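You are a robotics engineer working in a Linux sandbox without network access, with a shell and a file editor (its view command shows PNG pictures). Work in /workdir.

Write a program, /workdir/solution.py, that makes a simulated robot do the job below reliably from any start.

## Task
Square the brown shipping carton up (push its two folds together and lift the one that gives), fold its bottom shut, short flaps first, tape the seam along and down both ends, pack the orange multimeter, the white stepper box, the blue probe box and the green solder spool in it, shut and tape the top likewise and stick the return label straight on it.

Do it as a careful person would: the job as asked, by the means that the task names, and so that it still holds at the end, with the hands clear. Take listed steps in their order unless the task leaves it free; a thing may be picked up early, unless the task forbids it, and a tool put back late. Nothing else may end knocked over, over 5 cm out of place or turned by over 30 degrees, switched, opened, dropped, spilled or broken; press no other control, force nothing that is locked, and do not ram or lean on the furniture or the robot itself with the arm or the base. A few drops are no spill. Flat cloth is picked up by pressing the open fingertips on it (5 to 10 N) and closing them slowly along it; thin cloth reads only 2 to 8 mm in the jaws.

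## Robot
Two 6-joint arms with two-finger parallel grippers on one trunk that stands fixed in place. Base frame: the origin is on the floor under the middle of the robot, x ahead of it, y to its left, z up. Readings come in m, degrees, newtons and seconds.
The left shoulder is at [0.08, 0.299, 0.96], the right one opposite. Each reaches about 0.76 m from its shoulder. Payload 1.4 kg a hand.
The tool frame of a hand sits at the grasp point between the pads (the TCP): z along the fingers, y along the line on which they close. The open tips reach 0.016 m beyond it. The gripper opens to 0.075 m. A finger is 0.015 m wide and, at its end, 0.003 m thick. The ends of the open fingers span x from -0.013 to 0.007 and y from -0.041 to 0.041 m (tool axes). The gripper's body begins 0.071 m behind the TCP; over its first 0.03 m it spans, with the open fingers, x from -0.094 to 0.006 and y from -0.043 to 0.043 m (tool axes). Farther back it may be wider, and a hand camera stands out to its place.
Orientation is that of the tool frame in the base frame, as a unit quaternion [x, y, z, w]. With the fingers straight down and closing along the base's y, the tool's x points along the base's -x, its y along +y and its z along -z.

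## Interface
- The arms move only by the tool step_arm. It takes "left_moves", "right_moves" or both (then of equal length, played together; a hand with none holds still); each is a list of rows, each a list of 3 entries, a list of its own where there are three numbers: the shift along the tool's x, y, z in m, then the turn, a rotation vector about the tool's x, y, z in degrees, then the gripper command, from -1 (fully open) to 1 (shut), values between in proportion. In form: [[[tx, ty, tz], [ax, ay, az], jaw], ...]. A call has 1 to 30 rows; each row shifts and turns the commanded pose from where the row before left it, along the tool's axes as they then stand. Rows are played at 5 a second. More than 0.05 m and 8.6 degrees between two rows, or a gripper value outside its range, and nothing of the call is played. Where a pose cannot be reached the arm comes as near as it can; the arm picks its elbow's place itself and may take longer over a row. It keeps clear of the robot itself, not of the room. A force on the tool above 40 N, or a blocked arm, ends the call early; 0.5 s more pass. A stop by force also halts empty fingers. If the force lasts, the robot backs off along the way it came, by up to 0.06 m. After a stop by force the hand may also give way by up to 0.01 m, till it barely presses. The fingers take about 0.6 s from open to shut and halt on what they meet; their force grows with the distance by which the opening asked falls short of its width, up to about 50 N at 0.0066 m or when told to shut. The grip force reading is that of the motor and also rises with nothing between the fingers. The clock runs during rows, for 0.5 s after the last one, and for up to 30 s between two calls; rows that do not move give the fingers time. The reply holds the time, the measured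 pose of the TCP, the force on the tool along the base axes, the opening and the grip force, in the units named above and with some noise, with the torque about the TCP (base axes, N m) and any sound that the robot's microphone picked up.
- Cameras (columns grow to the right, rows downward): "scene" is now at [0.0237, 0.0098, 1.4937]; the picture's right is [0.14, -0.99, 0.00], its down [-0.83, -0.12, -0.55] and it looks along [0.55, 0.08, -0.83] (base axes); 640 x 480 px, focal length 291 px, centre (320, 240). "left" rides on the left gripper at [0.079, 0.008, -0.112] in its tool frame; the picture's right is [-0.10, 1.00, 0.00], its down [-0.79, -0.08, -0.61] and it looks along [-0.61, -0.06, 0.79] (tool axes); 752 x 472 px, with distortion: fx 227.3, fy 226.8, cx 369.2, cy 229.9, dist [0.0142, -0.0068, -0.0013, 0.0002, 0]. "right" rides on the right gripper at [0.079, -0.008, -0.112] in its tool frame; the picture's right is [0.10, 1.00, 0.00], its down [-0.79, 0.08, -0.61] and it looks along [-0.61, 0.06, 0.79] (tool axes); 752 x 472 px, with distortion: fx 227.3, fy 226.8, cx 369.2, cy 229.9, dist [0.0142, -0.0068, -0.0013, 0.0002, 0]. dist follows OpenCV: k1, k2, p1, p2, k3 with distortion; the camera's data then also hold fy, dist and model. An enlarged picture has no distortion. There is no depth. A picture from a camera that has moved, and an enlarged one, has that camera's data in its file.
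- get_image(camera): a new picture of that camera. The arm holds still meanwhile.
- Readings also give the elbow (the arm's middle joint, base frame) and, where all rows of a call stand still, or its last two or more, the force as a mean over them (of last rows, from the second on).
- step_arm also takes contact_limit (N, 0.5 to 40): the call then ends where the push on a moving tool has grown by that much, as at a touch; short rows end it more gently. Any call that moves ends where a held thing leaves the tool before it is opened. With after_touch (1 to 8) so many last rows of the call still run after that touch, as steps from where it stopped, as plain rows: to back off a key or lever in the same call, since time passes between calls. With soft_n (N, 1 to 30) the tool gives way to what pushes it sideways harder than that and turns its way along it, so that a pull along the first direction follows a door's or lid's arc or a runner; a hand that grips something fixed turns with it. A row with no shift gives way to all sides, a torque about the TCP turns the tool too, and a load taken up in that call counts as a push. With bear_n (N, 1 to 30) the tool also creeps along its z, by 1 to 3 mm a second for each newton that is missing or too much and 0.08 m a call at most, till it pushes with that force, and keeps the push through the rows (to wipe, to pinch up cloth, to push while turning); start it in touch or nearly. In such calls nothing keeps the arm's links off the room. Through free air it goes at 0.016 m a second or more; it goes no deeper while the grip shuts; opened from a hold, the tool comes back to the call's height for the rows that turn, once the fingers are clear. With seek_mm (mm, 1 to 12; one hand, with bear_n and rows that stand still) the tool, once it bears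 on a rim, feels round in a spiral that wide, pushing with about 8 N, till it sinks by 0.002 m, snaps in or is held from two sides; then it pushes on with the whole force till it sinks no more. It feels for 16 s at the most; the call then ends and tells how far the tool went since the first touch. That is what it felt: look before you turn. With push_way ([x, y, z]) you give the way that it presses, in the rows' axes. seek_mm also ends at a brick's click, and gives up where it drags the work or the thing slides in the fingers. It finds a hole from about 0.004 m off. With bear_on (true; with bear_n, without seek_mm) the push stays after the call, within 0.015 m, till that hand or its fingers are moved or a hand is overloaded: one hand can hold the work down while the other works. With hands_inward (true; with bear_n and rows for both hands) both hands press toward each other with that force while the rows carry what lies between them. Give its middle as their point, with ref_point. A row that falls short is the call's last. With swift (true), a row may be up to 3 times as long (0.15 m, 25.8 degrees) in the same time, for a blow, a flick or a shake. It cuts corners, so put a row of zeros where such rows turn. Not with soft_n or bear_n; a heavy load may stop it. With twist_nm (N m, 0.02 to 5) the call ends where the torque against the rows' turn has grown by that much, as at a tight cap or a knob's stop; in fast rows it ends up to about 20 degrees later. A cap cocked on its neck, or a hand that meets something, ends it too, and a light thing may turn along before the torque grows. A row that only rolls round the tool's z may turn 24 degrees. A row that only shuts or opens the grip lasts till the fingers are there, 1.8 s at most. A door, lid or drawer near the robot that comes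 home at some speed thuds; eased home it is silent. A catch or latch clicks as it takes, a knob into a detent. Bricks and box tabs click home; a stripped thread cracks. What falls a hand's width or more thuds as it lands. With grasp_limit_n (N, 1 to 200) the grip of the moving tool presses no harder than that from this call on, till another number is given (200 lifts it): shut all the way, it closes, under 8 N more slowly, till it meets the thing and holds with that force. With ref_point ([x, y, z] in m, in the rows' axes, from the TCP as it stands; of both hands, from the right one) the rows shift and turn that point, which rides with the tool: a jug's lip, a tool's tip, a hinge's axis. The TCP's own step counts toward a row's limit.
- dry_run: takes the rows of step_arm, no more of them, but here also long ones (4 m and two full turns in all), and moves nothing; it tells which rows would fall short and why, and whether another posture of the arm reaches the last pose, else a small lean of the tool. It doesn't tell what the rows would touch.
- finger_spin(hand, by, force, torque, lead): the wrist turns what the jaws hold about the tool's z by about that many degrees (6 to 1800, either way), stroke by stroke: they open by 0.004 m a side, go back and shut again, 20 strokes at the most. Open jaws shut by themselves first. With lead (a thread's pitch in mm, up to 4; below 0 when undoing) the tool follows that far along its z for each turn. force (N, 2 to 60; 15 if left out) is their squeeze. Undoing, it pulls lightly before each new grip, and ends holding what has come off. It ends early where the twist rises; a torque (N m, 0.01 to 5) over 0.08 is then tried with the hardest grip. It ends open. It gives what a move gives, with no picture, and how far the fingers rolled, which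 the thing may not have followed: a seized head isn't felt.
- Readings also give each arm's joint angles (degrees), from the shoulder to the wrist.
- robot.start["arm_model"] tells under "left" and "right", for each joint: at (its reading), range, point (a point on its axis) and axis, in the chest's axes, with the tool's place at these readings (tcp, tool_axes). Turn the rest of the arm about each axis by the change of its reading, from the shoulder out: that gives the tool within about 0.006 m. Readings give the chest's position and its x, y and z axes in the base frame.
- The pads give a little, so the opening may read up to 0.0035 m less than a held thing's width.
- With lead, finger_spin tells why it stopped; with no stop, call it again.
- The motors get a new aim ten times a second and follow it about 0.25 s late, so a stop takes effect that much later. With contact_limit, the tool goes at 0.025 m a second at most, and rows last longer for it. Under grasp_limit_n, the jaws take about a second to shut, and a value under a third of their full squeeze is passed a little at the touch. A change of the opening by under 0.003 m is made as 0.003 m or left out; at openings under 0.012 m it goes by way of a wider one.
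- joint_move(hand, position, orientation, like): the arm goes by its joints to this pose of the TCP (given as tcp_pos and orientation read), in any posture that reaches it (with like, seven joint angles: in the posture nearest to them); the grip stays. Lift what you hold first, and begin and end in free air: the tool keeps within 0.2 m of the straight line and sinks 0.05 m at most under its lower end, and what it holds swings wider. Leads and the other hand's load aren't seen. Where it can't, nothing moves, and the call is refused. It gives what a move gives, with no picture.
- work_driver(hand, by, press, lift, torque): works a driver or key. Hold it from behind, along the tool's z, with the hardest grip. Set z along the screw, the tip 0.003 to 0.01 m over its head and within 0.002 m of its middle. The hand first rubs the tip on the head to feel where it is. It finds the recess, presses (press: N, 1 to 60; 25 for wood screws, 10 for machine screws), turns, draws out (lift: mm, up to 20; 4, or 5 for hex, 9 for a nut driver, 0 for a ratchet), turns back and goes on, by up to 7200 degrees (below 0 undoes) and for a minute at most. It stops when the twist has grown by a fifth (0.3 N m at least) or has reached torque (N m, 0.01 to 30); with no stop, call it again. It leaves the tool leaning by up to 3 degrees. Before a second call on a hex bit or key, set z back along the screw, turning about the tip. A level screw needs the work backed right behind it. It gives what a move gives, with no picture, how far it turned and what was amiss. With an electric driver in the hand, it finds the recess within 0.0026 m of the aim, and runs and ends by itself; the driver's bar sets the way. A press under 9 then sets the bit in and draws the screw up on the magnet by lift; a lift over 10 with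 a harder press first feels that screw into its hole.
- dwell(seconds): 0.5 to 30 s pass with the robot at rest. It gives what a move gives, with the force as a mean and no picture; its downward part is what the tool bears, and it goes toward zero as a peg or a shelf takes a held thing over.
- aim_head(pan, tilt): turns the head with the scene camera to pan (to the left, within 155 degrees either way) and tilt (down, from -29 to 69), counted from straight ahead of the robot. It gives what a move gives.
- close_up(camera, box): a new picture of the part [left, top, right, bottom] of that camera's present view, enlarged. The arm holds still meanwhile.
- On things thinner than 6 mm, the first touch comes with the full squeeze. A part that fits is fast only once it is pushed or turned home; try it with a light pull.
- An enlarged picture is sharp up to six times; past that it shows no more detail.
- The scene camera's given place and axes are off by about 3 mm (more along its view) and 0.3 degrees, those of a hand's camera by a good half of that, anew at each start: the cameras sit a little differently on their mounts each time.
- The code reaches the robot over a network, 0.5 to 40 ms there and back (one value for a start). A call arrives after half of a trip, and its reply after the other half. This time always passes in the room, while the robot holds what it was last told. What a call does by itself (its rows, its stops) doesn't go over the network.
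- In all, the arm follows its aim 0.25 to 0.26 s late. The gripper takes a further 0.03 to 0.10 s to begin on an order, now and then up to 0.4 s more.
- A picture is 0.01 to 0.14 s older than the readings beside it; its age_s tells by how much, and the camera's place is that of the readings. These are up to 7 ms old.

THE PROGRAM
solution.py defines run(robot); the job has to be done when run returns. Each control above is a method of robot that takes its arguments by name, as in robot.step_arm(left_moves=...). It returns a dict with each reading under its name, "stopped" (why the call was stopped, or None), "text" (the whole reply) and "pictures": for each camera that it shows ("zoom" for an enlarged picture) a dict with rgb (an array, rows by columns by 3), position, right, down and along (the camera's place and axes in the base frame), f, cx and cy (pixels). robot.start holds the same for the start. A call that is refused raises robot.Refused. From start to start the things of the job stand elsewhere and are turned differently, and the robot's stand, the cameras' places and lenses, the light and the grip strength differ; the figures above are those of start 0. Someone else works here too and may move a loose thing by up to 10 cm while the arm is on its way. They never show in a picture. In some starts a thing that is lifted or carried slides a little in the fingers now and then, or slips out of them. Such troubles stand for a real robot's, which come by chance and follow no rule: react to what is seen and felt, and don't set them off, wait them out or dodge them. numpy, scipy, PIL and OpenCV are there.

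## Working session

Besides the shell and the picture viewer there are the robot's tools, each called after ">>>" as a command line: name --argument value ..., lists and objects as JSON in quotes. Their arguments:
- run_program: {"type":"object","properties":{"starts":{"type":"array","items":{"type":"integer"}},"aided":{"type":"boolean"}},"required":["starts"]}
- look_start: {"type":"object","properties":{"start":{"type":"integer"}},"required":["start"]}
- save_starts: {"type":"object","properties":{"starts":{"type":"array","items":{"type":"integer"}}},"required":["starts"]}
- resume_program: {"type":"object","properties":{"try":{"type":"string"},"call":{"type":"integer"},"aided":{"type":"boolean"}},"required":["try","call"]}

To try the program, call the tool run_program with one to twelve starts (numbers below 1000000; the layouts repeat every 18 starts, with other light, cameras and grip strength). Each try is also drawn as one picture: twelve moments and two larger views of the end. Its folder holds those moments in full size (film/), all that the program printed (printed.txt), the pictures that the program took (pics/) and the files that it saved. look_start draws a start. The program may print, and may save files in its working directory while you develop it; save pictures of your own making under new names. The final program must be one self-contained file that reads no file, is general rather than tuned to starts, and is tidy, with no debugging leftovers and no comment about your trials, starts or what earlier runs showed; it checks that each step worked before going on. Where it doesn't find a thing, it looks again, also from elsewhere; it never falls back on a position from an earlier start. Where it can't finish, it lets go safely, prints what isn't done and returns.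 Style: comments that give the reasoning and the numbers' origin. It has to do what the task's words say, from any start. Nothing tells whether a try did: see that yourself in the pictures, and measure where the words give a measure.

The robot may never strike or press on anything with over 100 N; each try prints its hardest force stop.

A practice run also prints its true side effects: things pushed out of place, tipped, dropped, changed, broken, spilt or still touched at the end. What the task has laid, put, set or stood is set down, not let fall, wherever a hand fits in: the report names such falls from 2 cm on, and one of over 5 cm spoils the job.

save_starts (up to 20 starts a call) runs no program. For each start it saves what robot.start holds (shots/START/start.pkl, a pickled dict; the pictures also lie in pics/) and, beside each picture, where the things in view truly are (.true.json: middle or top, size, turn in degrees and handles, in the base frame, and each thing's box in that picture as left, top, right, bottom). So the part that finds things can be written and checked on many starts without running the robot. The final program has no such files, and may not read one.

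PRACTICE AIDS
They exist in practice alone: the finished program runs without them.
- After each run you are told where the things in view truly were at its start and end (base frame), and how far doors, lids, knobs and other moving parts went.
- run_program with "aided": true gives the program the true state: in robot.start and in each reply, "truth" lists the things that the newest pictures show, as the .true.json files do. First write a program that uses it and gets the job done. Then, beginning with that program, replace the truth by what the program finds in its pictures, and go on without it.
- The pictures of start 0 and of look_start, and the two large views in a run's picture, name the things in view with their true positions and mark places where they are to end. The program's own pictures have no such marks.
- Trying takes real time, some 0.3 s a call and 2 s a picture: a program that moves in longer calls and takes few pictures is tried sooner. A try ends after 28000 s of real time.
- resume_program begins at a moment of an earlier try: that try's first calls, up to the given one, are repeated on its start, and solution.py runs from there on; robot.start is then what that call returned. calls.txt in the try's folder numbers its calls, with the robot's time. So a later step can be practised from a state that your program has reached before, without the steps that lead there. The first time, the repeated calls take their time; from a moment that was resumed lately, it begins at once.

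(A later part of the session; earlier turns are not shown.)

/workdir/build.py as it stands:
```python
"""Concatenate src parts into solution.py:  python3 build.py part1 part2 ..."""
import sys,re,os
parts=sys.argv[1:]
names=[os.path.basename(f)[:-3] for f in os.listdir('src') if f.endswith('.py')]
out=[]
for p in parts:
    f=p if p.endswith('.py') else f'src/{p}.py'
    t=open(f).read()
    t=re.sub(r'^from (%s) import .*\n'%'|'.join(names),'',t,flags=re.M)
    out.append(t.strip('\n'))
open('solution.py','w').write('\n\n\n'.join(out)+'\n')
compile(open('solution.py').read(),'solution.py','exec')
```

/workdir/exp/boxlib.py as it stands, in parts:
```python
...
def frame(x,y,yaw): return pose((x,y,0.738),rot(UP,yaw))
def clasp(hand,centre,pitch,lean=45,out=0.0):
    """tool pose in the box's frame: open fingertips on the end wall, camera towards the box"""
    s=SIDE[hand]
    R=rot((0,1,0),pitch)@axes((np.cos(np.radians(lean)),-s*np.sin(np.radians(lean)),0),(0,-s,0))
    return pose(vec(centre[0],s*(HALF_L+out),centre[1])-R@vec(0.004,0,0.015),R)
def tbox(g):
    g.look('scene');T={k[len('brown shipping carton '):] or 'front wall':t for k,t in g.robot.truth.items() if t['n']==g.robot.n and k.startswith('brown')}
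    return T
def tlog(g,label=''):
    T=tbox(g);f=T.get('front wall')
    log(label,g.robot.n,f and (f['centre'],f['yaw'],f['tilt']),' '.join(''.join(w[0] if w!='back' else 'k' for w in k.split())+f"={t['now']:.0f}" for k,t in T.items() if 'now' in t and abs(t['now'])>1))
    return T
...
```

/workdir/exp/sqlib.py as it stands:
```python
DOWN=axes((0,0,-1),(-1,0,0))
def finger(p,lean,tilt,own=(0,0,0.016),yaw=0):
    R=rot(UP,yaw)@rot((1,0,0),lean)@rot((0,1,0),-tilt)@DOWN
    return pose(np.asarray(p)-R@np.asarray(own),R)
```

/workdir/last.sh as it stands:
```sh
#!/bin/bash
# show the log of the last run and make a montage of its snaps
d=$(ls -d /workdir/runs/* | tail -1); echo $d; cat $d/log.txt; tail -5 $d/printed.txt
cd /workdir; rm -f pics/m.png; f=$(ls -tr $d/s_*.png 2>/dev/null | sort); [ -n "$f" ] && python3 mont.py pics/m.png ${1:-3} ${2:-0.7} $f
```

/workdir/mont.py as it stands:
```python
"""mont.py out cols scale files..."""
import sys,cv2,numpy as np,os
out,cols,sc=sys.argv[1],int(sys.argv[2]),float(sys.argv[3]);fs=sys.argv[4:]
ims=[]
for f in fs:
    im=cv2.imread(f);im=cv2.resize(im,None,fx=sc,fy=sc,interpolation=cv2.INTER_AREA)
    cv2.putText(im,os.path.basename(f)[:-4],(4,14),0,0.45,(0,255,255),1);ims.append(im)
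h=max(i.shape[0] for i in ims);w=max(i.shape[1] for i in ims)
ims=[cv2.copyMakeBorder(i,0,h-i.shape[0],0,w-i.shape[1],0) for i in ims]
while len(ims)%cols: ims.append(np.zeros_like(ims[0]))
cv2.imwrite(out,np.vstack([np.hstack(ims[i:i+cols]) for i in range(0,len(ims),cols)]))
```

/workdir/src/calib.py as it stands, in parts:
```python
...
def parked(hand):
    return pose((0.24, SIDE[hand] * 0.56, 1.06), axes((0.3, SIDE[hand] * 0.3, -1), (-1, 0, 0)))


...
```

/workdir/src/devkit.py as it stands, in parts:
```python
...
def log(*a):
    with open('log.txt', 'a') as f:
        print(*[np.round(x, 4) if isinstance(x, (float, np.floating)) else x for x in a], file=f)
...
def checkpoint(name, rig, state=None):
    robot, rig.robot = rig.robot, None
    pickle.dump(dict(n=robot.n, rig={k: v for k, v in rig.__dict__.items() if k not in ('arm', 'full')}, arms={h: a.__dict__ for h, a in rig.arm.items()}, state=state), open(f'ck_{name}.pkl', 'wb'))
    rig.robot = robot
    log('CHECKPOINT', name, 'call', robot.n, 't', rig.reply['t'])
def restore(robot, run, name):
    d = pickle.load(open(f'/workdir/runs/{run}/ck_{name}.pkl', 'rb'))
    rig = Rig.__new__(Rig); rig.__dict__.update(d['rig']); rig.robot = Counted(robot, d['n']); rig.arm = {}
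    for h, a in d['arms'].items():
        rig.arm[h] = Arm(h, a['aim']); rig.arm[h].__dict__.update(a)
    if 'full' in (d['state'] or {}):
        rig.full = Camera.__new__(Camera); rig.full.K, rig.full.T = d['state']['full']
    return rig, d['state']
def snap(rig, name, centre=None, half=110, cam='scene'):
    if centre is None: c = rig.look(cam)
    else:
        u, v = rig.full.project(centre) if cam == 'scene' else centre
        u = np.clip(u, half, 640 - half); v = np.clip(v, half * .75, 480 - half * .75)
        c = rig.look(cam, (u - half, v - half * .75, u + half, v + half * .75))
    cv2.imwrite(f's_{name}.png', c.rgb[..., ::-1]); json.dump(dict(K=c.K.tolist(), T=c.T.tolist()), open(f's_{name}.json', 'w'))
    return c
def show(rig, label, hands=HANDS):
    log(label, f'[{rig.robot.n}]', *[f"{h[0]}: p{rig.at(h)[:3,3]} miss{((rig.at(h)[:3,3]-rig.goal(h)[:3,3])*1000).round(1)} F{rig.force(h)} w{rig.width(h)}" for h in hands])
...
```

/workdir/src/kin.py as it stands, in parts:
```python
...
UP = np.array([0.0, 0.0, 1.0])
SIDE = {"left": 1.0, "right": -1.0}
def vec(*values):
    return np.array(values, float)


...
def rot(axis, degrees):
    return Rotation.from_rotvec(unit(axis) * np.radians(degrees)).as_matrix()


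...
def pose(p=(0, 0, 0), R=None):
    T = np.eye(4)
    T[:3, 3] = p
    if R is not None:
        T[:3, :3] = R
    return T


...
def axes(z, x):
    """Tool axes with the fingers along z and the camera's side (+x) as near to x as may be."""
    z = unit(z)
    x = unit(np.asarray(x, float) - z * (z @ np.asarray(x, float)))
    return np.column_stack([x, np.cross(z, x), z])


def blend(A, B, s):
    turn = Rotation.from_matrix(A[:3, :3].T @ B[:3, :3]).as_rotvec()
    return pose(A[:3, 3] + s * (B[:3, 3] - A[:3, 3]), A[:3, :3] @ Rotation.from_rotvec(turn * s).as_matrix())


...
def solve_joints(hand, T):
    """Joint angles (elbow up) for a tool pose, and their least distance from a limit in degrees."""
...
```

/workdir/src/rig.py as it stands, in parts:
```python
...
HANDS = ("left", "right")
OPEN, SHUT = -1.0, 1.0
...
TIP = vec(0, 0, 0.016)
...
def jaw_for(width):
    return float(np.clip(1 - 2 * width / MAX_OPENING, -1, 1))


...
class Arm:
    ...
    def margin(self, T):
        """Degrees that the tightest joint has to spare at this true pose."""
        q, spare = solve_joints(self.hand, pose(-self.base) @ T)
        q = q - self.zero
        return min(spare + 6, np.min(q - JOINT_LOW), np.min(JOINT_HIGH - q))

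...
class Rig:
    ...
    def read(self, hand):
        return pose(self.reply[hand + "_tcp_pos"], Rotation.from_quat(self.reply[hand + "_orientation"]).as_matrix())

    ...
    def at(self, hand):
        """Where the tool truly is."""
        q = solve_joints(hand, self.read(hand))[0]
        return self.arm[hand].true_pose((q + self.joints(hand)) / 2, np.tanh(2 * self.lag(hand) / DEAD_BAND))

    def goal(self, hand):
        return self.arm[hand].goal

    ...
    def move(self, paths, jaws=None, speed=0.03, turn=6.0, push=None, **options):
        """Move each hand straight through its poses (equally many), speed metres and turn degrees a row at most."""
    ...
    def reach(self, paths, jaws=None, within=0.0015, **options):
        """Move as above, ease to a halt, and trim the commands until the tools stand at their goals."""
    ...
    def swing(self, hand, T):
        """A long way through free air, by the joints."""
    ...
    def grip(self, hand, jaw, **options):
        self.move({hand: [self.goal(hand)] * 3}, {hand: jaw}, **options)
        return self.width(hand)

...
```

View /workdir/pics/m.png

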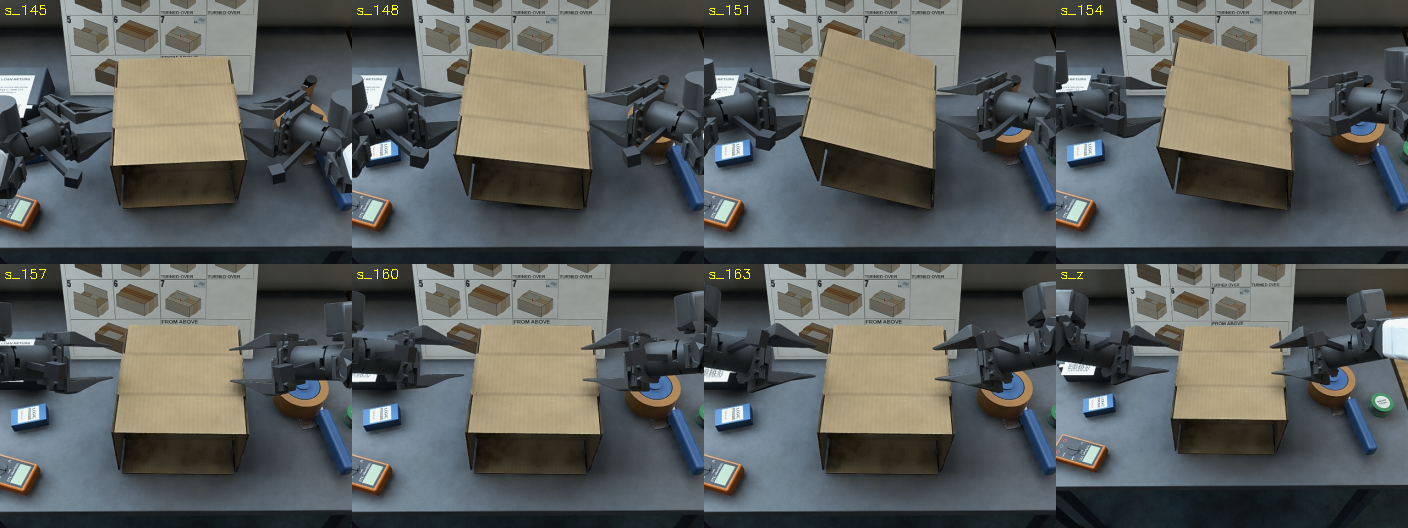

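```bash
cd /workdir; cat > exp/e16.py <<'EOF'
def run(robot):
    g,st=restore(robot,'028_start0','sq')
    g.move({'right':pose((0,-0.03,0.08))@g.goal('right')})
    first=True
    for p0,lean,w,F in ((60,48,0.05,6),(60,48,0.0,6),(60,48,0.05,12),(22,48,0.05,12)):
        T=tbox(g);f,b=T['front wall'],T['back wall'];c=(vec(*f['centre'])+b['centre'])/2
        C0=frame(c[0]-0.005,c[1],f['yaw']+90)@pose((0,0,0.0785))
        off=lambda C,d:{h:C@clasp(h,(0,0.01),p0,lean,d) for h in HANDS}
        if first:
            for h in HANDS: g.arm[h].push_at=TIP;g.swing(h,pose((0,0,0.12))@off(C0,0.04)[h])
        first=False
        g.move({h:pose((0,0,0.03))@T for h,T in off(C0,0.03).items()},{h:jaw_for(w) for h in HANDS})
        g.reach(off(C0,0.015))
        sq=lambda C,F:{h:-SIDE[h]*F*C[:3,1] for h in HANDS}
        g.move(off(C0,0),speed=0.004);g.move({h:[T]*4 for h,T in off(C0,0).items()},push=sq(C0,F));log((p0,lean,w,F));tlog(g)
        C=pose((0,0,0.03))@C0
        g.move(off(C,0),speed=0.006);log('  z',g.at('left')[2,3]-off(C0,0)['left'][2,3],g.at('right')[2,3]-off(C0,0)['right'][2,3]);tlog(g,'  lifted')
        g.robot.dwell(seconds=3);tlog(g,'  3s')
        g.move(off(C0,0),speed=0.006)
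        g.move({h:[T]*4 for h,T in off(C0,0).items()},push=sq(C0,0));g.move(off(C0,0.03),speed=0.008)
EOF
python3 build.py kin rig calib devkit exp/sqlib.py exp/boxlib.py exp/e16.py
```

```text
(no output)
```

>>> resume_program --try "028_start0" --call 132 --aided true

```text
start 0: the program ran to its end; ended at 204 s after 65 calls; force stops 0; side effects: none; picture: runs/031_start0/film.png
truly, at the start (base frame, m): brown shipping carton middle [0.487, 0.125, 0.742], turned -90.0 degrees; orange multimeter middle [0.372, 0.333, 0.755], turned 164.0 degrees; brown shipping carton inside top [0.447, 0.125, 0.818], turned -90.0 degrees; white stepper box middle [0.362, 0.445, 0.759], turned -40.0 degrees; blue probe box middle [0.495, 0.316, 0.752], turned -167.0 degrees; green solder spool middle [0.492, -0.36, 0.754], turned -75.0 degrees; return label middle [0.597, 0.36, 0.815], turned -90.0 degrees; brown shipping carton back bottom flap middle [0.403, -0.025, 0.751], turned to 0.0 degrees (shut 90.0, open 0.0); brown shipping carton left bottom flap middle [0.407, 0.16, 0.748], turned to 0.0 degrees (shut 90.0, open 0.0); brown shipping carton front bottom flap middle [0.403, 0.125, 0.742], turned to 0.0 degrees (shut 90.0, open 0.0); brown shipping carton back wall middle [0.487, -0.025, 0.751], turned to 178.0 degrees (shut 90.0, open 0.0); brown shipping carton left wall middle [0.487, 0.16, 0.748], turned to 2.0 degrees (shut 90.0, open 0.0); brown shipping carton left top flap middle [0.567, 0.16, 0.748], turned to 0.0 degrees (shut 90.0, open 0.0); brown shipping carton back top flap middle [0.571, -0.025, 0.751], turned to 0.0 degrees (shut 90.0, open 0.0); white sleeve middle [0.399, 0.586, 0.762], turned 90.0 degrees; label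 feeder middle [0.623, 0.36, 0.777], turned -90.0 degrees
truly, at the end (base frame, m): brown shipping carton middle [0.498, 0.158, 0.742], turned -72.0 degrees; orange multimeter middle [0.372, 0.333, 0.755], turned 164.0 degrees; brown shipping carton inside top [0.46, 0.146, 0.818], turned -72.0 degrees; white stepper box middle [0.362, 0.445, 0.759], turned -40.0 degrees; blue probe box middle [0.495, 0.316, 0.752], turned -167.0 degrees; green solder spool middle [0.492, -0.36, 0.754], turned -75.0 degrees; return label middle [0.597, 0.36, 0.815], turned -90.0 degrees; brown shipping carton left wall middle [0.482, 0.206, 0.79], turned to 36.5 degrees (shut 90.0, open 0.0); brown shipping carton left bottom flap middle [0.406, 0.181, 0.79], turned to -0.1 degrees (shut 90.0, open 0.0); brown shipping carton left top flap middle [0.558, 0.231, 0.79], turned to -0.4 degrees (shut 90.0, open 0.0); brown shipping carton right wall middle [0.551, -0.005, 0.787], turned to 36.5 degrees (shut 90.0, open 0.0); brown shipping carton right bottom flap middle [0.475, -0.029, 0.787], turned to 1.0 degrees (shut 90.0, open 0.0); brown shipping carton front bottom flap middle [0.418, 0.132, 0.742], turned to 0.9 degrees (shut 90.0, open 0.0); brown shipping carton front top flap middle [0.578, 0.184, 0.742], turned to 1.1 degrees (shut 90.0, open 0.0); brown shipping carton back wall middle [0.535, 0.043, 0.835], turned to 143.5 degrees (shut 90.0, open 0.0); brown shipping carton right top flap middle [0.627, 0.02, 0.787], turned to 0.3 degrees (shut 90.0, open 0.0)
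truly, parts that move: brown shipping carton back bottom flap turns from 90 (shut) to 0 (open) degrees: 0 at the start, -1.5 to 0 on the way, -0.9 at the end; brown shipping carton left bottom flap turns from 90 (shut) to 0 (open) degrees: 0 at the start, -0.1 to 0 on the way, -0.1 at the end; brown shipping carton front bottom flap turns from 90 (shut) to 0 (open) degrees: 0 at the start, 0 to 3.2 on the way, 0.9 at the end; brown shipping carton back wall turns from 90 (shut) to 0 (open) degrees: 178 at the start, 95.7 to 178 on the way, 143.5 at the end; brown shipping carton left wall turns from 90 (shut) to 0 (open) degrees: 2 at the start, 2 to 84.3 on the way, 36.5 at the end; brown shipping carton left top flap turns from 90 (shut) to 0 (open) degrees: 0 at the start, -0.4 to 0 on the way, -0.4 at the end; brown shipping carton back top flap turns from 90 (shut) to 0 (open) degrees: 0 at the start, 0 to 0 on the way, 0 at the end; brown shipping carton right wall turns from 90 (shut) to 0 (open) degrees: 84.3 at the start, 18.9 to 84.3 on the way, 36.5 at the end
```

```bash
cd /workdir; ./last.sh 4 0.55
```

```text
/workdir/runs/031_start0
(60, 48, 0.05, 6)
 144 ([0.504, 0.023, 0.744], -86.0, 1) rw=82 lw=82 kw=98
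  z 0.0377 0.0279
  lifted 146 ([0.51, 0.036, 0.774], -82.0, 17) rw=59 lw=59 kw=121
  3s 148 ([0.51, 0.037, 0.775], -82.0, 17) rw=58 lw=58 kw=122
(60, 48, 0.0, 6)
 158 ([0.513, 0.052, 0.764], -79.0, 11) rw=55 lw=55 kw=125
  z 0.0356 0.0204
  lifted 160 ([0.506, 0.062, 0.763], -80.0, 11) rw=55 lw=55 kw=125
  3s 162 ([0.506, 0.062, 0.763], -80.0, 11) rw=55 lw=55 kw=125
(60, 48, 0.05, 12)
 174 ([0.514, 0.066, 0.782], -73.0, 20) rw=51 rbf=3 lw=51 kw=129 kbf=-2 fbf=3
  z 0.0436 0.0188
  lifted 176 ([0.508, 0.086, 0.786], -75.0, 24) rw=41 rbf=1 lw=41 kw=139 fbf=1
  3s 178 ([0.507, 0.086, 0.786], -75.0, 24) rw=40 rbf=1 lw=40 kw=140 fbf=1
(22, 48, 0.05, 12)
 190 ([0.49, 0.155, 0.757], -77.0, 8) rw=19 lw=19 kw=161
  z 0.0463 0.0195
  lifted 192 ([0.484, 0.154, 0.775], -79.0, 12) rw=26 lw=26 kw=154
  3s 194 ([0.484, 0.154, 0.775], -79.0, 12) rw=26 lw=26 kw=154
```

```bash
cd /workdir; cat >> exp/boxlib.py <<'EOF'
def flap_pinch(hand,lean=30,y0=0.0,depth=0.025,back=0.0,side=1):
    """tool pose in the lying box's frame: jaws astride the upper long flap's near edge"""
    s=SIDE[hand]
    R=axes((np.cos(np.radians(lean)),-s*np.sin(np.radians(lean)),0),(0,-s*side,0))
    return pose(vec(-0.122+depth,y0,0.0768)-(0.016+back)*R[:,2],R)
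def about_y(T,deg,at=None):
    at=T[:3,3] if at is None else at
    return pose(at,rot((0,1,0),deg))@pose(-at)@T
EOF
cat > t5.py <<'EOF'
import sys;sys.path.insert(0,'src')
from body import *
np.set_printoptions(precision=3,suppress=True,linewidth=170)
exec(open('exp/boxlib.py').read())
for side in (1,-1):
 for lean in (20,35):
  for x in (0.44,0.52):
   for y in (-0.05,0.05):
    o=[]
    for a,z,ex in ((0,0.0785,10),(0,0.0785,20),(45,0.16,10),(80,0.14,20),(90,0.122,0)):
        T=frame(x if a==0 else x-0.04,y,0)@pose((0,0,z),rot((0,1,0),a))@about_y(flap_pinch('right',lean,side=side),ex);q,m=solve_joints('right',T);o.append(f'{m:.0f}')
        if a==0 and ex==10: q0=q.round()
    print(side,lean,x,y,*o,q0,q.round())
EOF
python3 t5.py
```

```text
1 20 0.44 -0.05 -15 6 2 -6 8 [  49.   34.  170. -103.  118.   98.] [ 19.  38.  62.  73.  71. 110.]
1 20 0.44 0.05 7 6 -9 -29 -4 [ 62.  33. 151. -81. 131. 102.] [ 31.  51.  39.  80.  73. 122.]
1 20 0.52 -0.05 -2 17 8 -66 -39 [ 35.  33. 157. -90. 105.  96.] [ 16.  65.  14.  95.  71. 107.]
1 20 0.52 0.05 12 11 -2 -94 -68 [ 50.  36. 140. -76. 119.  99.] [ 26.  67.  14.  90.  72. 118.]
1 35 0.44 -0.05 -22 2 8 10 10 [  34.   38.  170. -110.   89.   96.] [ 15.  34.  76.  60.  56. 108.]
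1 35 0.44 0.05 -3 12 -4 -5 -4 [ 53.  35. 154. -91. 107.  98.] [ 27.  41.  65.  57.  59. 122.]
1 35 0.52 -0.05 -3 15 12 -36 -10 [ 24.  36. 154. -91.  79.  94.] [ 12.  65.  19.  87.  56. 105.]
1 35 0.52 0.05 7 15 1 -55 -34 [ 41.  38. 141. -81.  96.  97.] [ 23.  69.  14.  82.  58. 117.]
-1 20 0.44 -0.05 4 19 49 -41 -0 [ 67.  29. 158. -84. 135. -77.] [ 29.  52.  29.  88.  73. -60.]
-1 20 0.44 0.05 23 41 45 -84 -56 [ 73.  36. 135. -65. 142. -74.] [ 38.  63.  14.  91.  74. -50.]
-1 20 0.52 -0.05 8 29 49 -105 -75 [ 52.  32. 148. -80. 121. -81.] [ 25.  64.  14.  94.  72. -64.]
-1 20 0.52 0.05 24 45 37 -144 -116 [ 61.  40. 127. -64. 130. -78.] [ 34.  65.  14.  89.  73. -55.]
-1 35 0.44 -0.05 -11 9 59 -6 19 [ 59.  32. 166. -99. 113. -81.] [ 24.  39.  57.  69.  58. -62.]
-1 35 0.44 0.05 8 28 62 -43 -9 [ 68.  34. 146. -80. 123. -79.] [ 34.  59.  20.  79.  62. -50.]
-1 35 0.52 -0.05 -1 20 54 -78 -47 [ 44.  33. 155. -89.  98. -83.] [ 20.  64.  14.  89.  57. -66.]
-1 35 0.52 0.05 13 31 55 -107 -78 [ 56.  37. 136. -75. 110. -81.] [ 30.  65.  14.  82.  60. -55.]
```

```bash
cd /workdir; cat > t5.py <<'EOF'
import sys;sys.path.insert(0,'src')
from body import *
np.set_printoptions(precision=3,suppress=True,linewidth=170)
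exec(open('exp/boxlib.py').read())
for x0,x1 in ((0.44,0.36),(0.48,0.41),(0.52,0.45)):
 for y in (0.0,0.06):
  res=[]
  for side in (1,-1):
   for lean in (20,35,50,60):
    for y0 in (-0.05,0,0.04):
     for e0 in (10,20,25):
      for e1 in (10,0,-15):
        ms=[]
        for a,z,ex,x in ((0,0.0785,e0,x0),(35,0.15,(e0+e1)/2,(x0+x1)/2),(65,0.15,e1,x1),(90,0.122,e1,x1)):
            T=frame(x,y,0)@pose((0,0,z),rot((0,1,0),a))@about_y(flap_pinch('right',lean,y0,side=side),ex);ms.append(round(solve_joints('right',T)[1]))
        res.append((min(ms),side,lean,y0,e0,e1,ms))
  res.sort(reverse=True)
  print(x0,x1,y)
  for e1 in (10,0,-15): print('   ',[r for r in res if r[5]==e1 and r[1]==-1][0],[r for r in res if r[5]==e1 and r[1]==1 and r[2]<40][0])
EOF
python3 t5.py
```

```text
0.44 0.36 0.0
    (21, -1, 50, 0.04, 25, 10, [21, 54, 58, 35]) (6, 1, 35, -0.05, 25, 10, [6, 7, 6, 9])
    (26, -1, 35, 0.04, 25, 0, [30, 61, 52, 26]) (6, 1, 35, -0.05, 25, 0, [6, 8, 7, 8])
    (32, -1, 20, 0, 25, -15, [32, 60, 56, 32]) (6, 1, 35, -0.05, 25, -15, [6, 10, 9, 9])
0.44 0.36 0.06
    (25, -1, 50, 0.04, 25, 10, [28, 64, 59, 25]) (-4, 1, 35, -0.05, 25, 10, [10, -1, -4, 0])
    (28, -1, 50, 0.04, 25, 0, [28, 60, 67, 39]) (-2, 1, 35, -0.05, 25, 0, [10, 1, -2, -1])
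    (35, -1, 35, 0.04, 25, -15, [43, 65, 65, 35]) (0, 1, 35, -0.05, 25, -15, [10, 4, 2, 0])
0.48 0.41 0.0
    (17, -1, 60, 0.04, 25, 10, [17, 55, 45, 31]) (8, 1, 35, -0.05, 25, 10, [14, 10, 8, 10])
    (24, -1, 50, 0.04, 25, 0, [24, 57, 61, 30]) (9, 1, 35, -0.05, 25, 0, [14, 11, 9, 11])
    (34, -1, 35, 0.04, 25, -15, [34, 59, 61, 34]) (11, 1, 35, -0.05, 25, -15, [14, 13, 12, 11])
0.48 0.41 0.06
    (21, -1, 60, 0.04, 25, 10, [22, 64, 51, 21]) (0, 1, 35, -0.05, 25, 10, [13, 2, 0, 2])
    (25, -1, 50, 0, 25, 0, [26, 60, 62, 25]) (2, 1, 35, -0.05, 25, 0, [13, 4, 2, 2])
    (30, -1, 50, 0.04, 25, -15, [30, 58, 62, 40]) (3, 1, 35, -0.05, 25, -15, [13, 7, 5, 3])
0.52 0.45 0.0
    (10, -1, 60, -0.05, 25, 10, [17, 43, 36, 10]) (-16, 1, 35, -0.05, 25, 10, [18, 12, 10, -16])
    (21, -1, 60, 0.04, 25, 0, [21, 56, 47, 25]) (11, 1, 35, -0.05, 25, 0, [18, 13, 11, 12])
    (27, -1, 50, 0.04, 25, -15, [27, 53, 57, 36]) (12, 1, 35, -0.05, 25, -15, [18, 14, 13, 12])
0.52 0.45 0.06
    (7, -1, 60, -0.05, 25, 10, [19, 51, 41, 7]) (-25, 1, 35, -0.05, 25, 10, [14, 5, 2, -25])
    (22, -1, 60, 0, 25, 0, [23, 58, 49, 22]) (4, 1, 35, -0.05, 25, 0, [14, 6, 4, 4])
    (29, -1, 50, 0, 25, -15, [29, 54, 58, 32]) (5, 1, 35, -0.05, 25, -15, [14, 9, 7, 5])
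```

```bash
cd /workdir; cat >> exp/boxlib.py <<'EOF'
def raise_up(g,W0,W1,h1,e0=20,e1=0,lean=50):
    C0=W0@pose((0,0,0.0785));h='right'
    P=lambda e,back=0: about_y(flap_pinch(h,lean,0.0,0.028,back,-1),e,vec(-0.11,0,0.0768))
    g.swing(h,pose((-0.03,0,0.08))@C0@P(e0,0.04))
    g.move({h:pose((-0.03,0,0))@C0@P(e0,0.04)},{h:jaw_for(0.05)});g.reach({h:C0@P(e0)},speed=0.015);tlog(g,'in');snap(g,f'{g.robot.n}',C0[:3,3],130)
    g.move({h:[pose((0,0,0.004))@C0@P(e0)]*3},{h:jaw_for(0.012)})
    log('w',g.grip(h,SHUT),g.grip(h,SHUT));tlog(g,'shut')
    C1=W1@pose((0,0,h1));path=[]
    for s in np.linspace(0,1,10):
        C=blend(C0,C1,min(1,s*1.3));a=np.radians(90*s)
        C[2,3]=0.738+max(0.122*np.sin(a)*h1/0.122+0.0785*np.cos(a),0)+0.035*np.sin(np.pi*s)**0.6
        path.append(C@pose((0,0,0),rot((0,1,0),90*s))@P(e0+(e1-e0)*s))
    log([round(g.arm[h].margin(T)) for T in path])
    for k in (0,3,6):
        g.move({h:path[k+1:k+4]},speed=0.012,turn=4);show(g,'p',[h]);tlog(g);snap(g,f'{g.robot.n}',C0[:3,3]+0.05*UP,130)
    g.grip(h,jaw_for(0.03));tlog(g,'open')
    g.move({h:pose((0,0,0.06))@g.goal(h)},speed=0.015);tlog(g,'free')
EOF
cat > exp/e15.py <<'EOF'
def run(robot):
    g,st=restore(robot,'028_start0','sq')
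    g.move({'right':pose((0,-0.03,0.08))@g.goal('right')});g.swing('left',parked('left'))
    raise_up(g,frame(0.496,0.016,1),frame(0.43,0.03,0),0.122)
    g.swing('right',parked('right'))
    snap(g,'z',vec(0.45,0,0.85),130)
    checkpoint('up',g,st)
EOF
python3 build.py kin rig calib devkit exp/sqlib.py exp/boxlib.py exp/e15.py
```

```text
(no output)
```

>>> resume_program --try "028_start0" --call 132 --aided true

```text
start 0: the program ran to its end; ended at 151 s after 26 calls; force stops 0; side effects: none; picture: runs/032_start0/film.png
truly, at the start (base frame, m): brown shipping carton middle [0.487, 0.125, 0.742], turned -90.0 degrees; orange multimeter middle [0.372, 0.333, 0.755], turned 164.0 degrees; brown shipping carton inside top [0.447, 0.125, 0.818], turned -90.0 degrees; white stepper box middle [0.362, 0.445, 0.759], turned -40.0 degrees; blue probe box middle [0.495, 0.316, 0.752], turned -167.0 degrees; green solder spool middle [0.492, -0.36, 0.754], turned -75.0 degrees; return label middle [0.597, 0.36, 0.815], turned -90.0 degrees; brown shipping carton back bottom flap middle [0.403, -0.025, 0.751], turned to 0.0 degrees (shut 90.0, open 0.0); brown shipping carton left bottom flap middle [0.407, 0.16, 0.748], turned to 0.0 degrees (shut 90.0, open 0.0); brown shipping carton front bottom flap middle [0.403, 0.125, 0.742], turned to 0.0 degrees (shut 90.0, open 0.0); brown shipping carton back wall middle [0.487, -0.025, 0.751], turned to 178.0 degrees (shut 90.0, open 0.0); brown shipping carton left wall middle [0.487, 0.16, 0.748], turned to 2.0 degrees (shut 90.0, open 0.0); brown shipping carton left top flap middle [0.567, 0.16, 0.748], turned to 0.0 degrees (shut 90.0, open 0.0); brown shipping carton back top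 flap middle [0.571, -0.025, 0.751], turned to 0.0 degrees (shut 90.0, open 0.0); white sleeve middle [0.399, 0.586, 0.762], turned 90.0 degrees; label feeder middle [0.623, 0.36, 0.777], turned -90.0 degrees
truly, at the end (base frame, m): brown shipping carton middle [0.359, 0.038, 0.861], turned -90.0 degrees; orange multimeter middle [0.372, 0.333, 0.755], turned 164.0 degrees; brown shipping carton inside top [0.436, 0.038, 0.901], turned -90.0 degrees; white stepper box middle [0.362, 0.445, 0.759], turned -40.0 degrees; blue probe box middle [0.495, 0.316, 0.752], turned -167.0 degrees; green solder spool middle [0.492, -0.36, 0.754], turned -75.0 degrees; return label middle [0.597, 0.36, 0.815], turned -90.0 degrees; white sleeve middle [0.399, 0.586, 0.762], turned 90.0 degrees; white sleeve middle [0.399, 0.612, 0.762], turned 90.0 degrees; digit tube middle [0.457, -0.565, 0.778], turned -104.0 degrees; white sleeve middle [0.399, 0.638, 0.762], turned 90.0 degrees; digit tube middle [0.457, -0.519, 0.778], turned -82.0 degrees; digit tube middle [0.457, -0.611, 0.778], turned -65.0 degrees; white sleeve middle [0.399, 0.664, 0.762], turned 90.0 degrees; ball castor middle [0.444, 0.625, 0.765], turned -90.0 degrees; red thumb nut middle [0.358, 0.734, 0.746], turned -90.0 degrees
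truly, parts that move: brown shipping carton back bottom flap turns from 90 (shut) to 0 (open) degrees: 0 at the start, -10.5 to 0.5 on the way, 0.4 at the end; brown shipping carton left bottom flap turns from 90 (shut) to 0 (open) degrees: 0 at the start, 0 to 0 on the way, 0 at the end; brown shipping carton front bottom flap turns from 90 (shut) to 0 (open) degrees: 0 at the start, 0 to 0.3 on the way, 0.3 at the end; brown shipping carton back wall turns from 90 (shut) to 0 (open) degrees: 178 at the start, 95.7 to 178 on the way, 97.9 at the end; brown shipping carton left wall turns from 90 (shut) to 0 (open) degrees: 2 at the start, 2 to 84.3 on the way, 82.1 at the end; brown shipping carton left top flap turns from 90 (shut) to 0 (open) degrees: 0 at the start, 0 to 0 on the way, 0 at the end; brown shipping carton back top flap turns from 90 (shut) to 0 (open) degrees: 0 at the start, 0 to 0.1 on the way, 0.1 at the end; brown shipping carton right wall turns from 90 (shut) to 0 (open) degrees: 84.3 at the start, 82.1 to 84.3 on the way, 82.1 at the end
```

```bash
cd /workdir; ./last.sh 3 0.7
```

```text
/workdir/runs/032_start0
in 138 ([0.501, 0.023, 0.742], -89.0, 0) rw=84 lw=84 kw=96
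w 0.0027 0.0027
shut 143 ([0.49, 0.028, 0.747], -89.0, 5) rw=83 lw=83 kw=97 kbf=-10
[12, 30, 41, 53, 60, 60, 56, 49, 41, 31]
p [144] r: p[0.4124 0.0062 1.01  ] miss[-2.4 -3.1 -6.7] F[-6.7 -2.6 -4.1] w0.0027
 145 ([0.387, 0.023, 0.825], -90.0, 42) rw=82 lw=82 kw=98 kbf=-2
p [147] r: p[0.4546 0.015  1.0377] miss[ 2.  -0.9 -5.7] F[-8.1 -3.5 -5.7] w0.0027
 148 ([0.36, 0.032, 0.877], -91.0, 64) rw=82 lw=82 kw=98 kbf=-2
p [150] r: p[0.5092 0.0174 0.9678] miss[ 2.4 -0.4  3.5] F[-14.3  -3.2  -5. ] w0.0027
 151 ([0.359, 0.039, 0.862], -90.0, 89) rw=82 lw=82 kw=98
open 154 ([0.359, 0.038, 0.861], -90.0, 90) rw=82 lw=82 kw=98
free 156 ([0.359, 0.038, 0.861], -90.0, 90) rw=82 lw=82 kw=98
CHECKPOINT up call 158 t 150.7
```

View /workdir/pics/m.png

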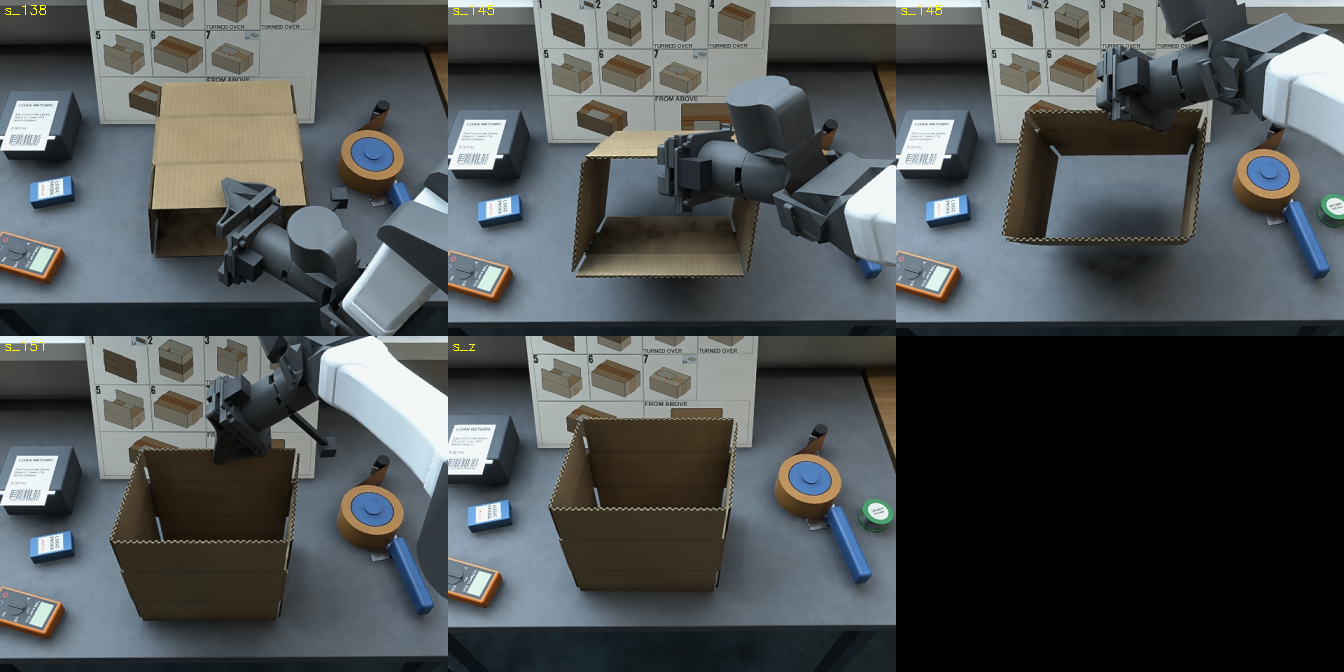

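```bash
cd /workdir; cat >> exp/boxlib.py <<'EOF'
def sidew(hand,tip,lean,pitch=90):
    s=SIDE[hand]
    R=rot((0,1,0),pitch)@axes((np.cos(np.radians(lean)),-s*np.sin(np.radians(lean)),0),(0,s,0))
    return pose(vec(*tip)-R@vec(0,0,0.016),R)
def on_flap(half,phi,r,off):
    s,c=np.sin(np.radians(phi)),np.cos(np.radians(phi))
    return half-r*s+off*c,r*c+off*s
def fold_short(g,W,z0,upto=135):
    def P(h,phi,off=0.008):
        a,z=on_flap(0.11,phi,0.058,off);return W@sidew(h,(0,SIDE[h]*a,z0+0.087+z),32,85)
    log([[round(g.arm[h].margin(P(h,a))) for a in (0,45,90,135)] for h in HANDS])
    for h in HANDS: g.swing(h,pose((0,0,0.04))@P(h,0,0.035))
    g.reach({h:P(h,0,0.025) for h in HANDS},{h:SHUT for h in HANDS})
    for seq in ((0,15,30,45),(60,75,90),(105,120),(upto,)):
        g.move({h:[P(h,a) for a in seq] for h in HANDS},speed=0.008);show(g,seq[-1]);tlog(g)
    snap(g,f'{g.robot.n}',W[:3,3]+0.15*UP,130)
    g.move({h:[P(h,a) for a in (110,90,70)]+[pose((0,SIDE[h]*0.05,0.07))@P(h,70)] for h in HANDS},speed=0.015);tlog(g,'released')
def fold_long(g,W,z0,upto=92):
    def P(h,phi,off=0.008):
        a,z=on_flap(0.075,phi,0.058,off);return W@sidew(h,(-SIDE[h]*a,SIDE[h]*0.012,z0+0.091+z),48,85)
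    log([[round(g.arm[h].margin(P(h,a))) for a in (0,45,90)] for h in HANDS])
    g.move({h:pose((0,SIDE[h]*0.03,0.05))@P(h,0,0.035) for h in HANDS})
    g.reach({h:P(h,0,0.03) for h in HANDS})
    for seq in ((0,15,30,45),(60,75),(upto,)):
        g.move({h:[P(h,a) for a in seq] for h in HANDS},speed=0.008);show(g,seq[-1]);tlog(g)
    snap(g,f'{g.robot.n}',W[:3,3]+0.15*UP,130)
    g.move({h:[P(h,a) for a in (70,50,30,15)]+[pose((0,SIDE[h]*0.05,0.05))@P(h,15)] for h in HANDS},speed=0.015);tlog(g,'released')
EOF
cat > exp/e17.py <<'EOF'
def run(robot):
    g,st=restore(robot,'032_start0','up')
    W=frame(0.430,0.0275,0)
    fold_short(g,W,0.076)
    snap(g,f'{g.robot.n}',W[:3,3]+0.15*UP,130)
    checkpoint('short',g,st)
    fold_long(g,W,0.076)
    for h in HANDS: g.swing(h,parked(h))
    snap(g,'z',vec(0.45,0,0.85),130);tlog(g)
    checkpoint('long',g,st)
EOF
python3 build.py kin rig calib devkit exp/sqlib.py exp/boxlib.py exp/e17.py
```

```text
(no output)
```

>>> resume_program --try "032_start0" --call 158 --aided true

```text
start 0: the program ran to its end; ended at 186 s after 36 calls; force stops 0; side effects: none; picture: runs/033_start0/film.png
truly, at the start (base frame, m): brown shipping carton middle [0.487, 0.125, 0.742], turned -90.0 degrees; orange multimeter middle [0.372, 0.333, 0.755], turned 164.0 degrees; brown shipping carton inside top [0.447, 0.125, 0.818], turned -90.0 degrees; white stepper box middle [0.362, 0.445, 0.759], turned -40.0 degrees; blue probe box middle [0.495, 0.316, 0.752], turned -167.0 degrees; green solder spool middle [0.492, -0.36, 0.754], turned -75.0 degrees; return label middle [0.597, 0.36, 0.815], turned -90.0 degrees; brown shipping carton back bottom flap middle [0.403, -0.025, 0.751], turned to 0.0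 degrees (shut 90.0, open 0.0); brown shipping carton left bottom flap middle [0.407, 0.16, 0.748], turned to 0.0 degrees (shut 90.0, open 0.0); brown shipping carton front bottom flap middle [0.403, 0.125, 0.742], turned to 0.0 degrees (shut 90.0, open 0.0); brown shipping carton back wall middle [0.487, -0.025, 0.751], turned to 178.0 degrees (shut 90.0, open 0.0); brown shipping carton left wall middle [0.487, 0.16, 0.748], turned to 2.0 degrees (shut 90.0, open 0.0); brown shipping carton left top flap middle [0.567, 0.16, 0.748], turned to 0.0 degrees (shut 90.0, open 0.0); brown shipping carton back top flap middle [0.571, -0.025, 0.751], turned to 0.0 degrees (shut 90.0, open 0.0); white sleeve middle [0.399, 0.586, 0.762], turned 90.0 degrees; label feeder middle [0.623, 0.36, 0.777], turned -90.0 degrees
truly, at the end (base frame, m): brown shipping carton middle [0.436, 0.021, 0.861], turned -60.0 degrees; orange multimeter middle [0.372, 0.333, 0.755], turned 164.0 degrees; brown shipping carton inside top [0.502, 0.059, 0.901], turned -60.0 degrees; white stepper box middle [0.362, 0.445, 0.759], turned -40.0 degrees; blue probe box middle [0.495, 0.316, 0.752], turned -167.0 degrees; green solder spool middle [0.492, -0.36, 0.754], turned -75.0 degrees; return label middle [0.597, 0.36, 0.815], turned -90.0 degrees; white sleeve middle [0.399, 0.586, 0.762], turned 90.0 degrees; white sleeve middle [0.399, 0.612, 0.762], turned 90.0 degrees; white sleeve middle [0.399, 0.638, 0.762], turned 90.0 degrees; white sleeve middle [0.399, 0.664, 0.762], turned 90.0 degrees; digit tube middle [0.457, -0.565, 0.778], turned -104.0 degrees; digit tube middle [0.457, -0.519, 0.778], turned -82.0 degrees; digit tube middle [0.457, -0.611, 0.778], turned -65.0 degrees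; ball castor middle [0.444, 0.625, 0.765], turned -90.0 degrees; red thumb nut middle [0.358, 0.734, 0.746], turned -90.0 degrees
truly, parts that move: brown shipping carton back bottom flap turns from 90 (shut) to 0 (open) degrees: 0 at the start, -10.5 to 0.5 on the way, -2.2 at the end; brown shipping carton left bottom flap turns from 90 (shut) to 0 (open) degrees: 0 at the start, 0 to 11.5 on the way, 2 at the end; brown shipping carton front bottom flap turns from 90 (shut) to 0 (open) degrees: 0 at the start, -18.5 to 1.4 on the way, -3.2 at the end; brown shipping carton back wall turns from 90 (shut) to 0 (open) degrees: 178 at the start, 95.7 to 178 on the way, 118.9 at the end; brown shipping carton left wall turns from 90 (shut) to 0 (open) degrees: 2 at the start, 2 to 84.3 on the way, 61.1 at the end; brown shipping carton left top flap turns from 90 (shut) to 0 (open) degrees: 0 at the start, 0 to 0 on the way, 0 at the end; brown shipping carton back top flap turns from 90 (shut) to 0 (open) degrees: 0 at the start, -0.9 to 1 on the way, 1 at the end; brown shipping carton right wall turns from 90 (shut) to 0 (open) degrees: 84.3 at the start, 9.7 to 84.3 on the way, 61.1 at the end
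```

```bash
cd /workdir; ./last.sh 2 0.9
```

```text
/workdir/runs/033_start0
[[31, 37, 47, 56], [31, 35, 44, 53]]
45 [165] l: p[0.4336 0.1236 0.9621] miss[ 4.8 12.9  0.9] F[0.7 2.7 5.6] w0.0 r: p[ 0.4253 -0.0701  0.9572] miss[ -3.5 -14.5  -4. ] F[-8.8 -6.7 -1.8] w0.0
 166 ([0.365, 0.046, 0.861], -71.0, 90) lbf=12 lw=54 fbf=-5 kbf=-4 kw=126 rbf=10 rw=54
90 [167] l: p[0.4351 0.0954 0.9275] miss[6.3 7.4 5. ] F[0.6 3.4 4.7] w0.0 r: p[ 0.4432 -0.0417  0.9428] miss[14.3 -8.7 20.3] F[ 1.5 -4.8  9. ] w0.0
 168 ([0.378, 0.065, 0.861], -57.0, 90) lbf=9 lw=19 fbf=-10 kbf=-5 kw=161 rbf=6 ftf=-2 rw=19
120 [169] l: p[0.4398 0.0972 0.9056] miss[11.   5.4 13.2] F[1.4 2.4 9. ] w0.0 r: p[ 0.4478 -0.0398  0.9211] miss[19.  -3.  28.7] F[ 0.1 -1.6 11.1] w0.0
 170 ([0.379, 0.071, 0.861], -55.0, 90) lbf=7 lw=13 fbf=-16 kbf=-6 kw=167 rbf=7 ftf=-4 rw=13
135 [171] l: p[0.4417 0.0972 0.8946] miss[12.9 -2.2 15.4] F[-0.2  1.6  8.4] w0.0 r: p[ 0.45   -0.0349  0.9167] miss[21.2  9.4 37.5] F[ 1.6 -0.7 15.7] w0.0
 172 ([0.384, 0.076, 0.861], -55.0, 89) lbf=8 lw=10 fbf=-18 kbf=-5 kw=170 rbf=6 ftf=-11 rw=10
released 175 ([0.362, 0.036, 0.861], -50.0, 90) lbf=2 lw=43 fbf=-5 kbf=-2 kw=137 rbf=1 rw=43
CHECKPOINT short call 176 t 168.2
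[[51, 49, 48], [35, 48, 48]]
45 [182] l: p[0.3865 0.046  0.9749] miss[-2.9 -5.4 12.6] F[-8.9  3.1  3.8] w0.0 r: p[0.4734 0.0055 0.9668] miss[4.6 1.9 4.5] F[11.8  1.6  4.2] w0.0
 183 ([0.43, 0.017, 0.861], -54.0, 90) lbf=2 lw=58 fbf=-3 kbf=-2 kw=122 rbf=1 rw=58
75 [184] l: p[0.3958 0.0415 0.9711] miss[-12.2  -9.9  32.7] F[-8.   3.9 14.8] w0.0 r: p[0.4767 0.0073 0.9687] miss[26.6  3.6 30.3] F[11.   2.4  4.1] w0.0
 185 ([0.437, 0.016, 0.861], -56.0, 90) lbf=2 lw=61 fbf=-4 kbf=-2 kw=119 rbf=1 ftf=-2 rw=61
92 [186] l: p[0.4047 0.034  0.966 ] miss[ -7.6 -17.4  44.4] F[-6.8  3.  17.6] w0.0 r: p[0.4852 0.0131 0.9707] miss[39.4  9.5 49. ] F[10.7  0.5  8.6] w0.0
 187 ([0.44, 0.017, 0.861], -56.0, 90) lbf=2 lw=61 fbf=1 kbf=-2 kw=119 rbf=1 ftf=-5 rw=61
released 190 ([0.436, 0.021, 0.861], -60.0, 90) lbf=2 lw=61 fbf=-3 kbf=-2 kw=119 rbf=1 ftf=-1 rw=61
 194 ([0.436, 0.021, 0.861], -60.0, 90) 
CHECKPOINT long call 194 t 186.1
```

View /workdir/pics/m.png

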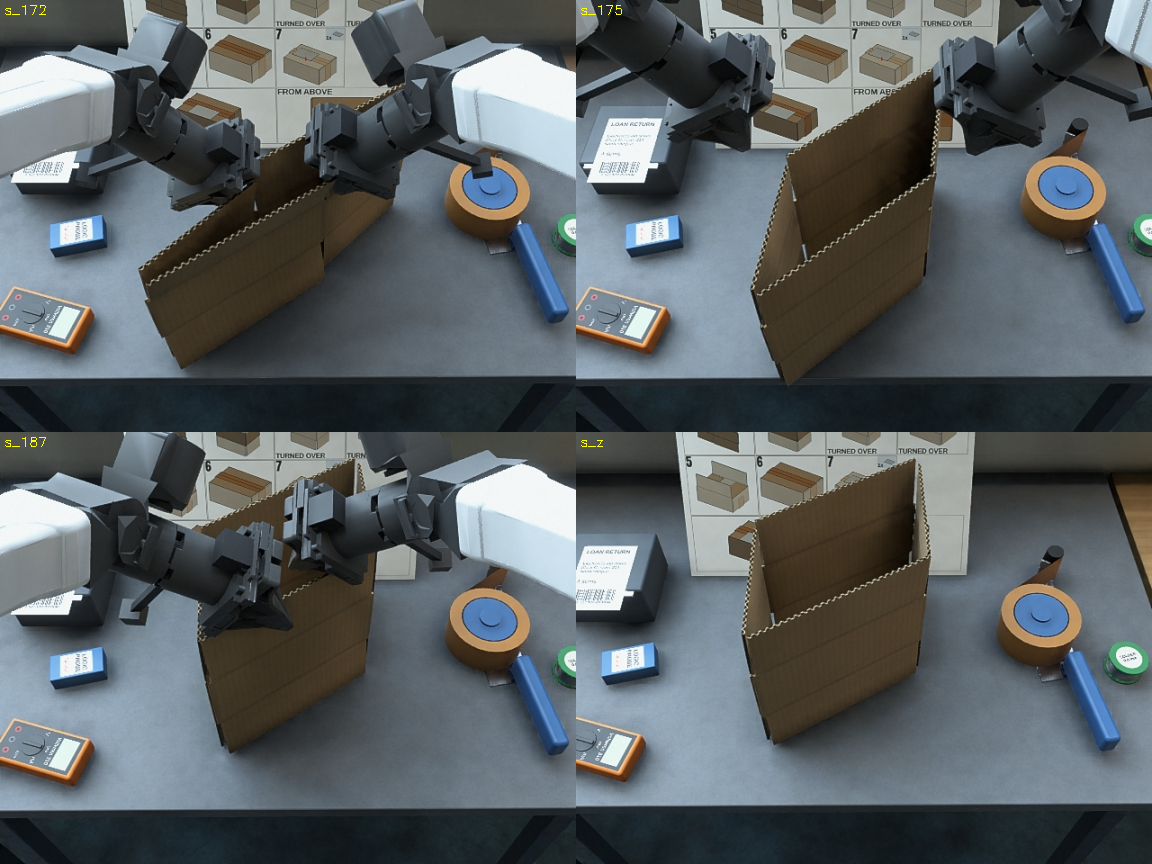

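```bash
cd /workdir; cat >> exp/boxlib.py <<'EOF'
def hold_flap(g,W,h,z0,far,y0):
    T=W@sidew(h,(far*0.0768,y0,z0+0.091+0.076-0.028),50,90)
    g.swing(h,pose((0,0,0.07))@T);g.reach({h:T},{h:jaw_for(0.045)},speed=0.02);g.grip(h,SHUT);log('w',g.grip(h,SHUT))
def let_go(g,h):
    g.grip(h,jaw_for(0.035));g.move({h:pose((0,0,0.07))@g.goal(h)},speed=0.02)
def fold_one(g,W,h,z0,far,skew,upto=130):
    def P(phi,off=0.008):
        a,z=on_flap(0.11,phi,0.06,off);x=far*np.interp(phi,(45,100),(0.05,0.01))
        return W@sidew(h,(x,SIDE[h]*a+skew,z0+0.087+z),32,90-8*far)
    log([round(g.arm[h].margin(P(a))) for a in (0,45,90,135)])
    g.swing(h,pose((0,0,0.04))@P(0,0.035))
    g.reach({h:P(0,0.025)},{h:SHUT})
    for seq in ((0,15),(30,),(45,),(60,75),(90,),(105,120),(upto,)):
        g.move({h:[P(a) for a in seq]},speed=0.008);show(g,seq[-1],[h]);tlog(g)
    snap(g,f'{g.robot.n}',W[:3,3]+0.15*UP,130)
    g.move({h:[P(a) for a in (110,90,70)]+[pose((0,SIDE[h]*0.05,0.07))@P(70)]},speed=0.015);tlog(g,'released')
EOF
cat > exp/e17.py <<'EOF'
def run(robot):
    g,st=restore(robot,'032_start0','up')
    W=frame(0.430,0.0275,0)
    hold_flap(g,W,'right',0.076,1,-0.035)
    fold_one(g,W,'left',0.076,1,-0.008)
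    W=frame(0.430,0.017,0)
    hold_flap(g,W,'left',0.076,-1,0.035);let_go(g,'right')
    fold_one(g,W,'right',0.076,-1,0)
    let_go(g,'left')
    snap(g,f'{g.robot.n}',W[:3,3]+0.15*UP,130);tlog(g)
    checkpoint('short',g,st)
EOF
python3 build.py kin rig calib devkit exp/sqlib.py exp/boxlib.py exp/e17.py
```

```text
(no output)
```

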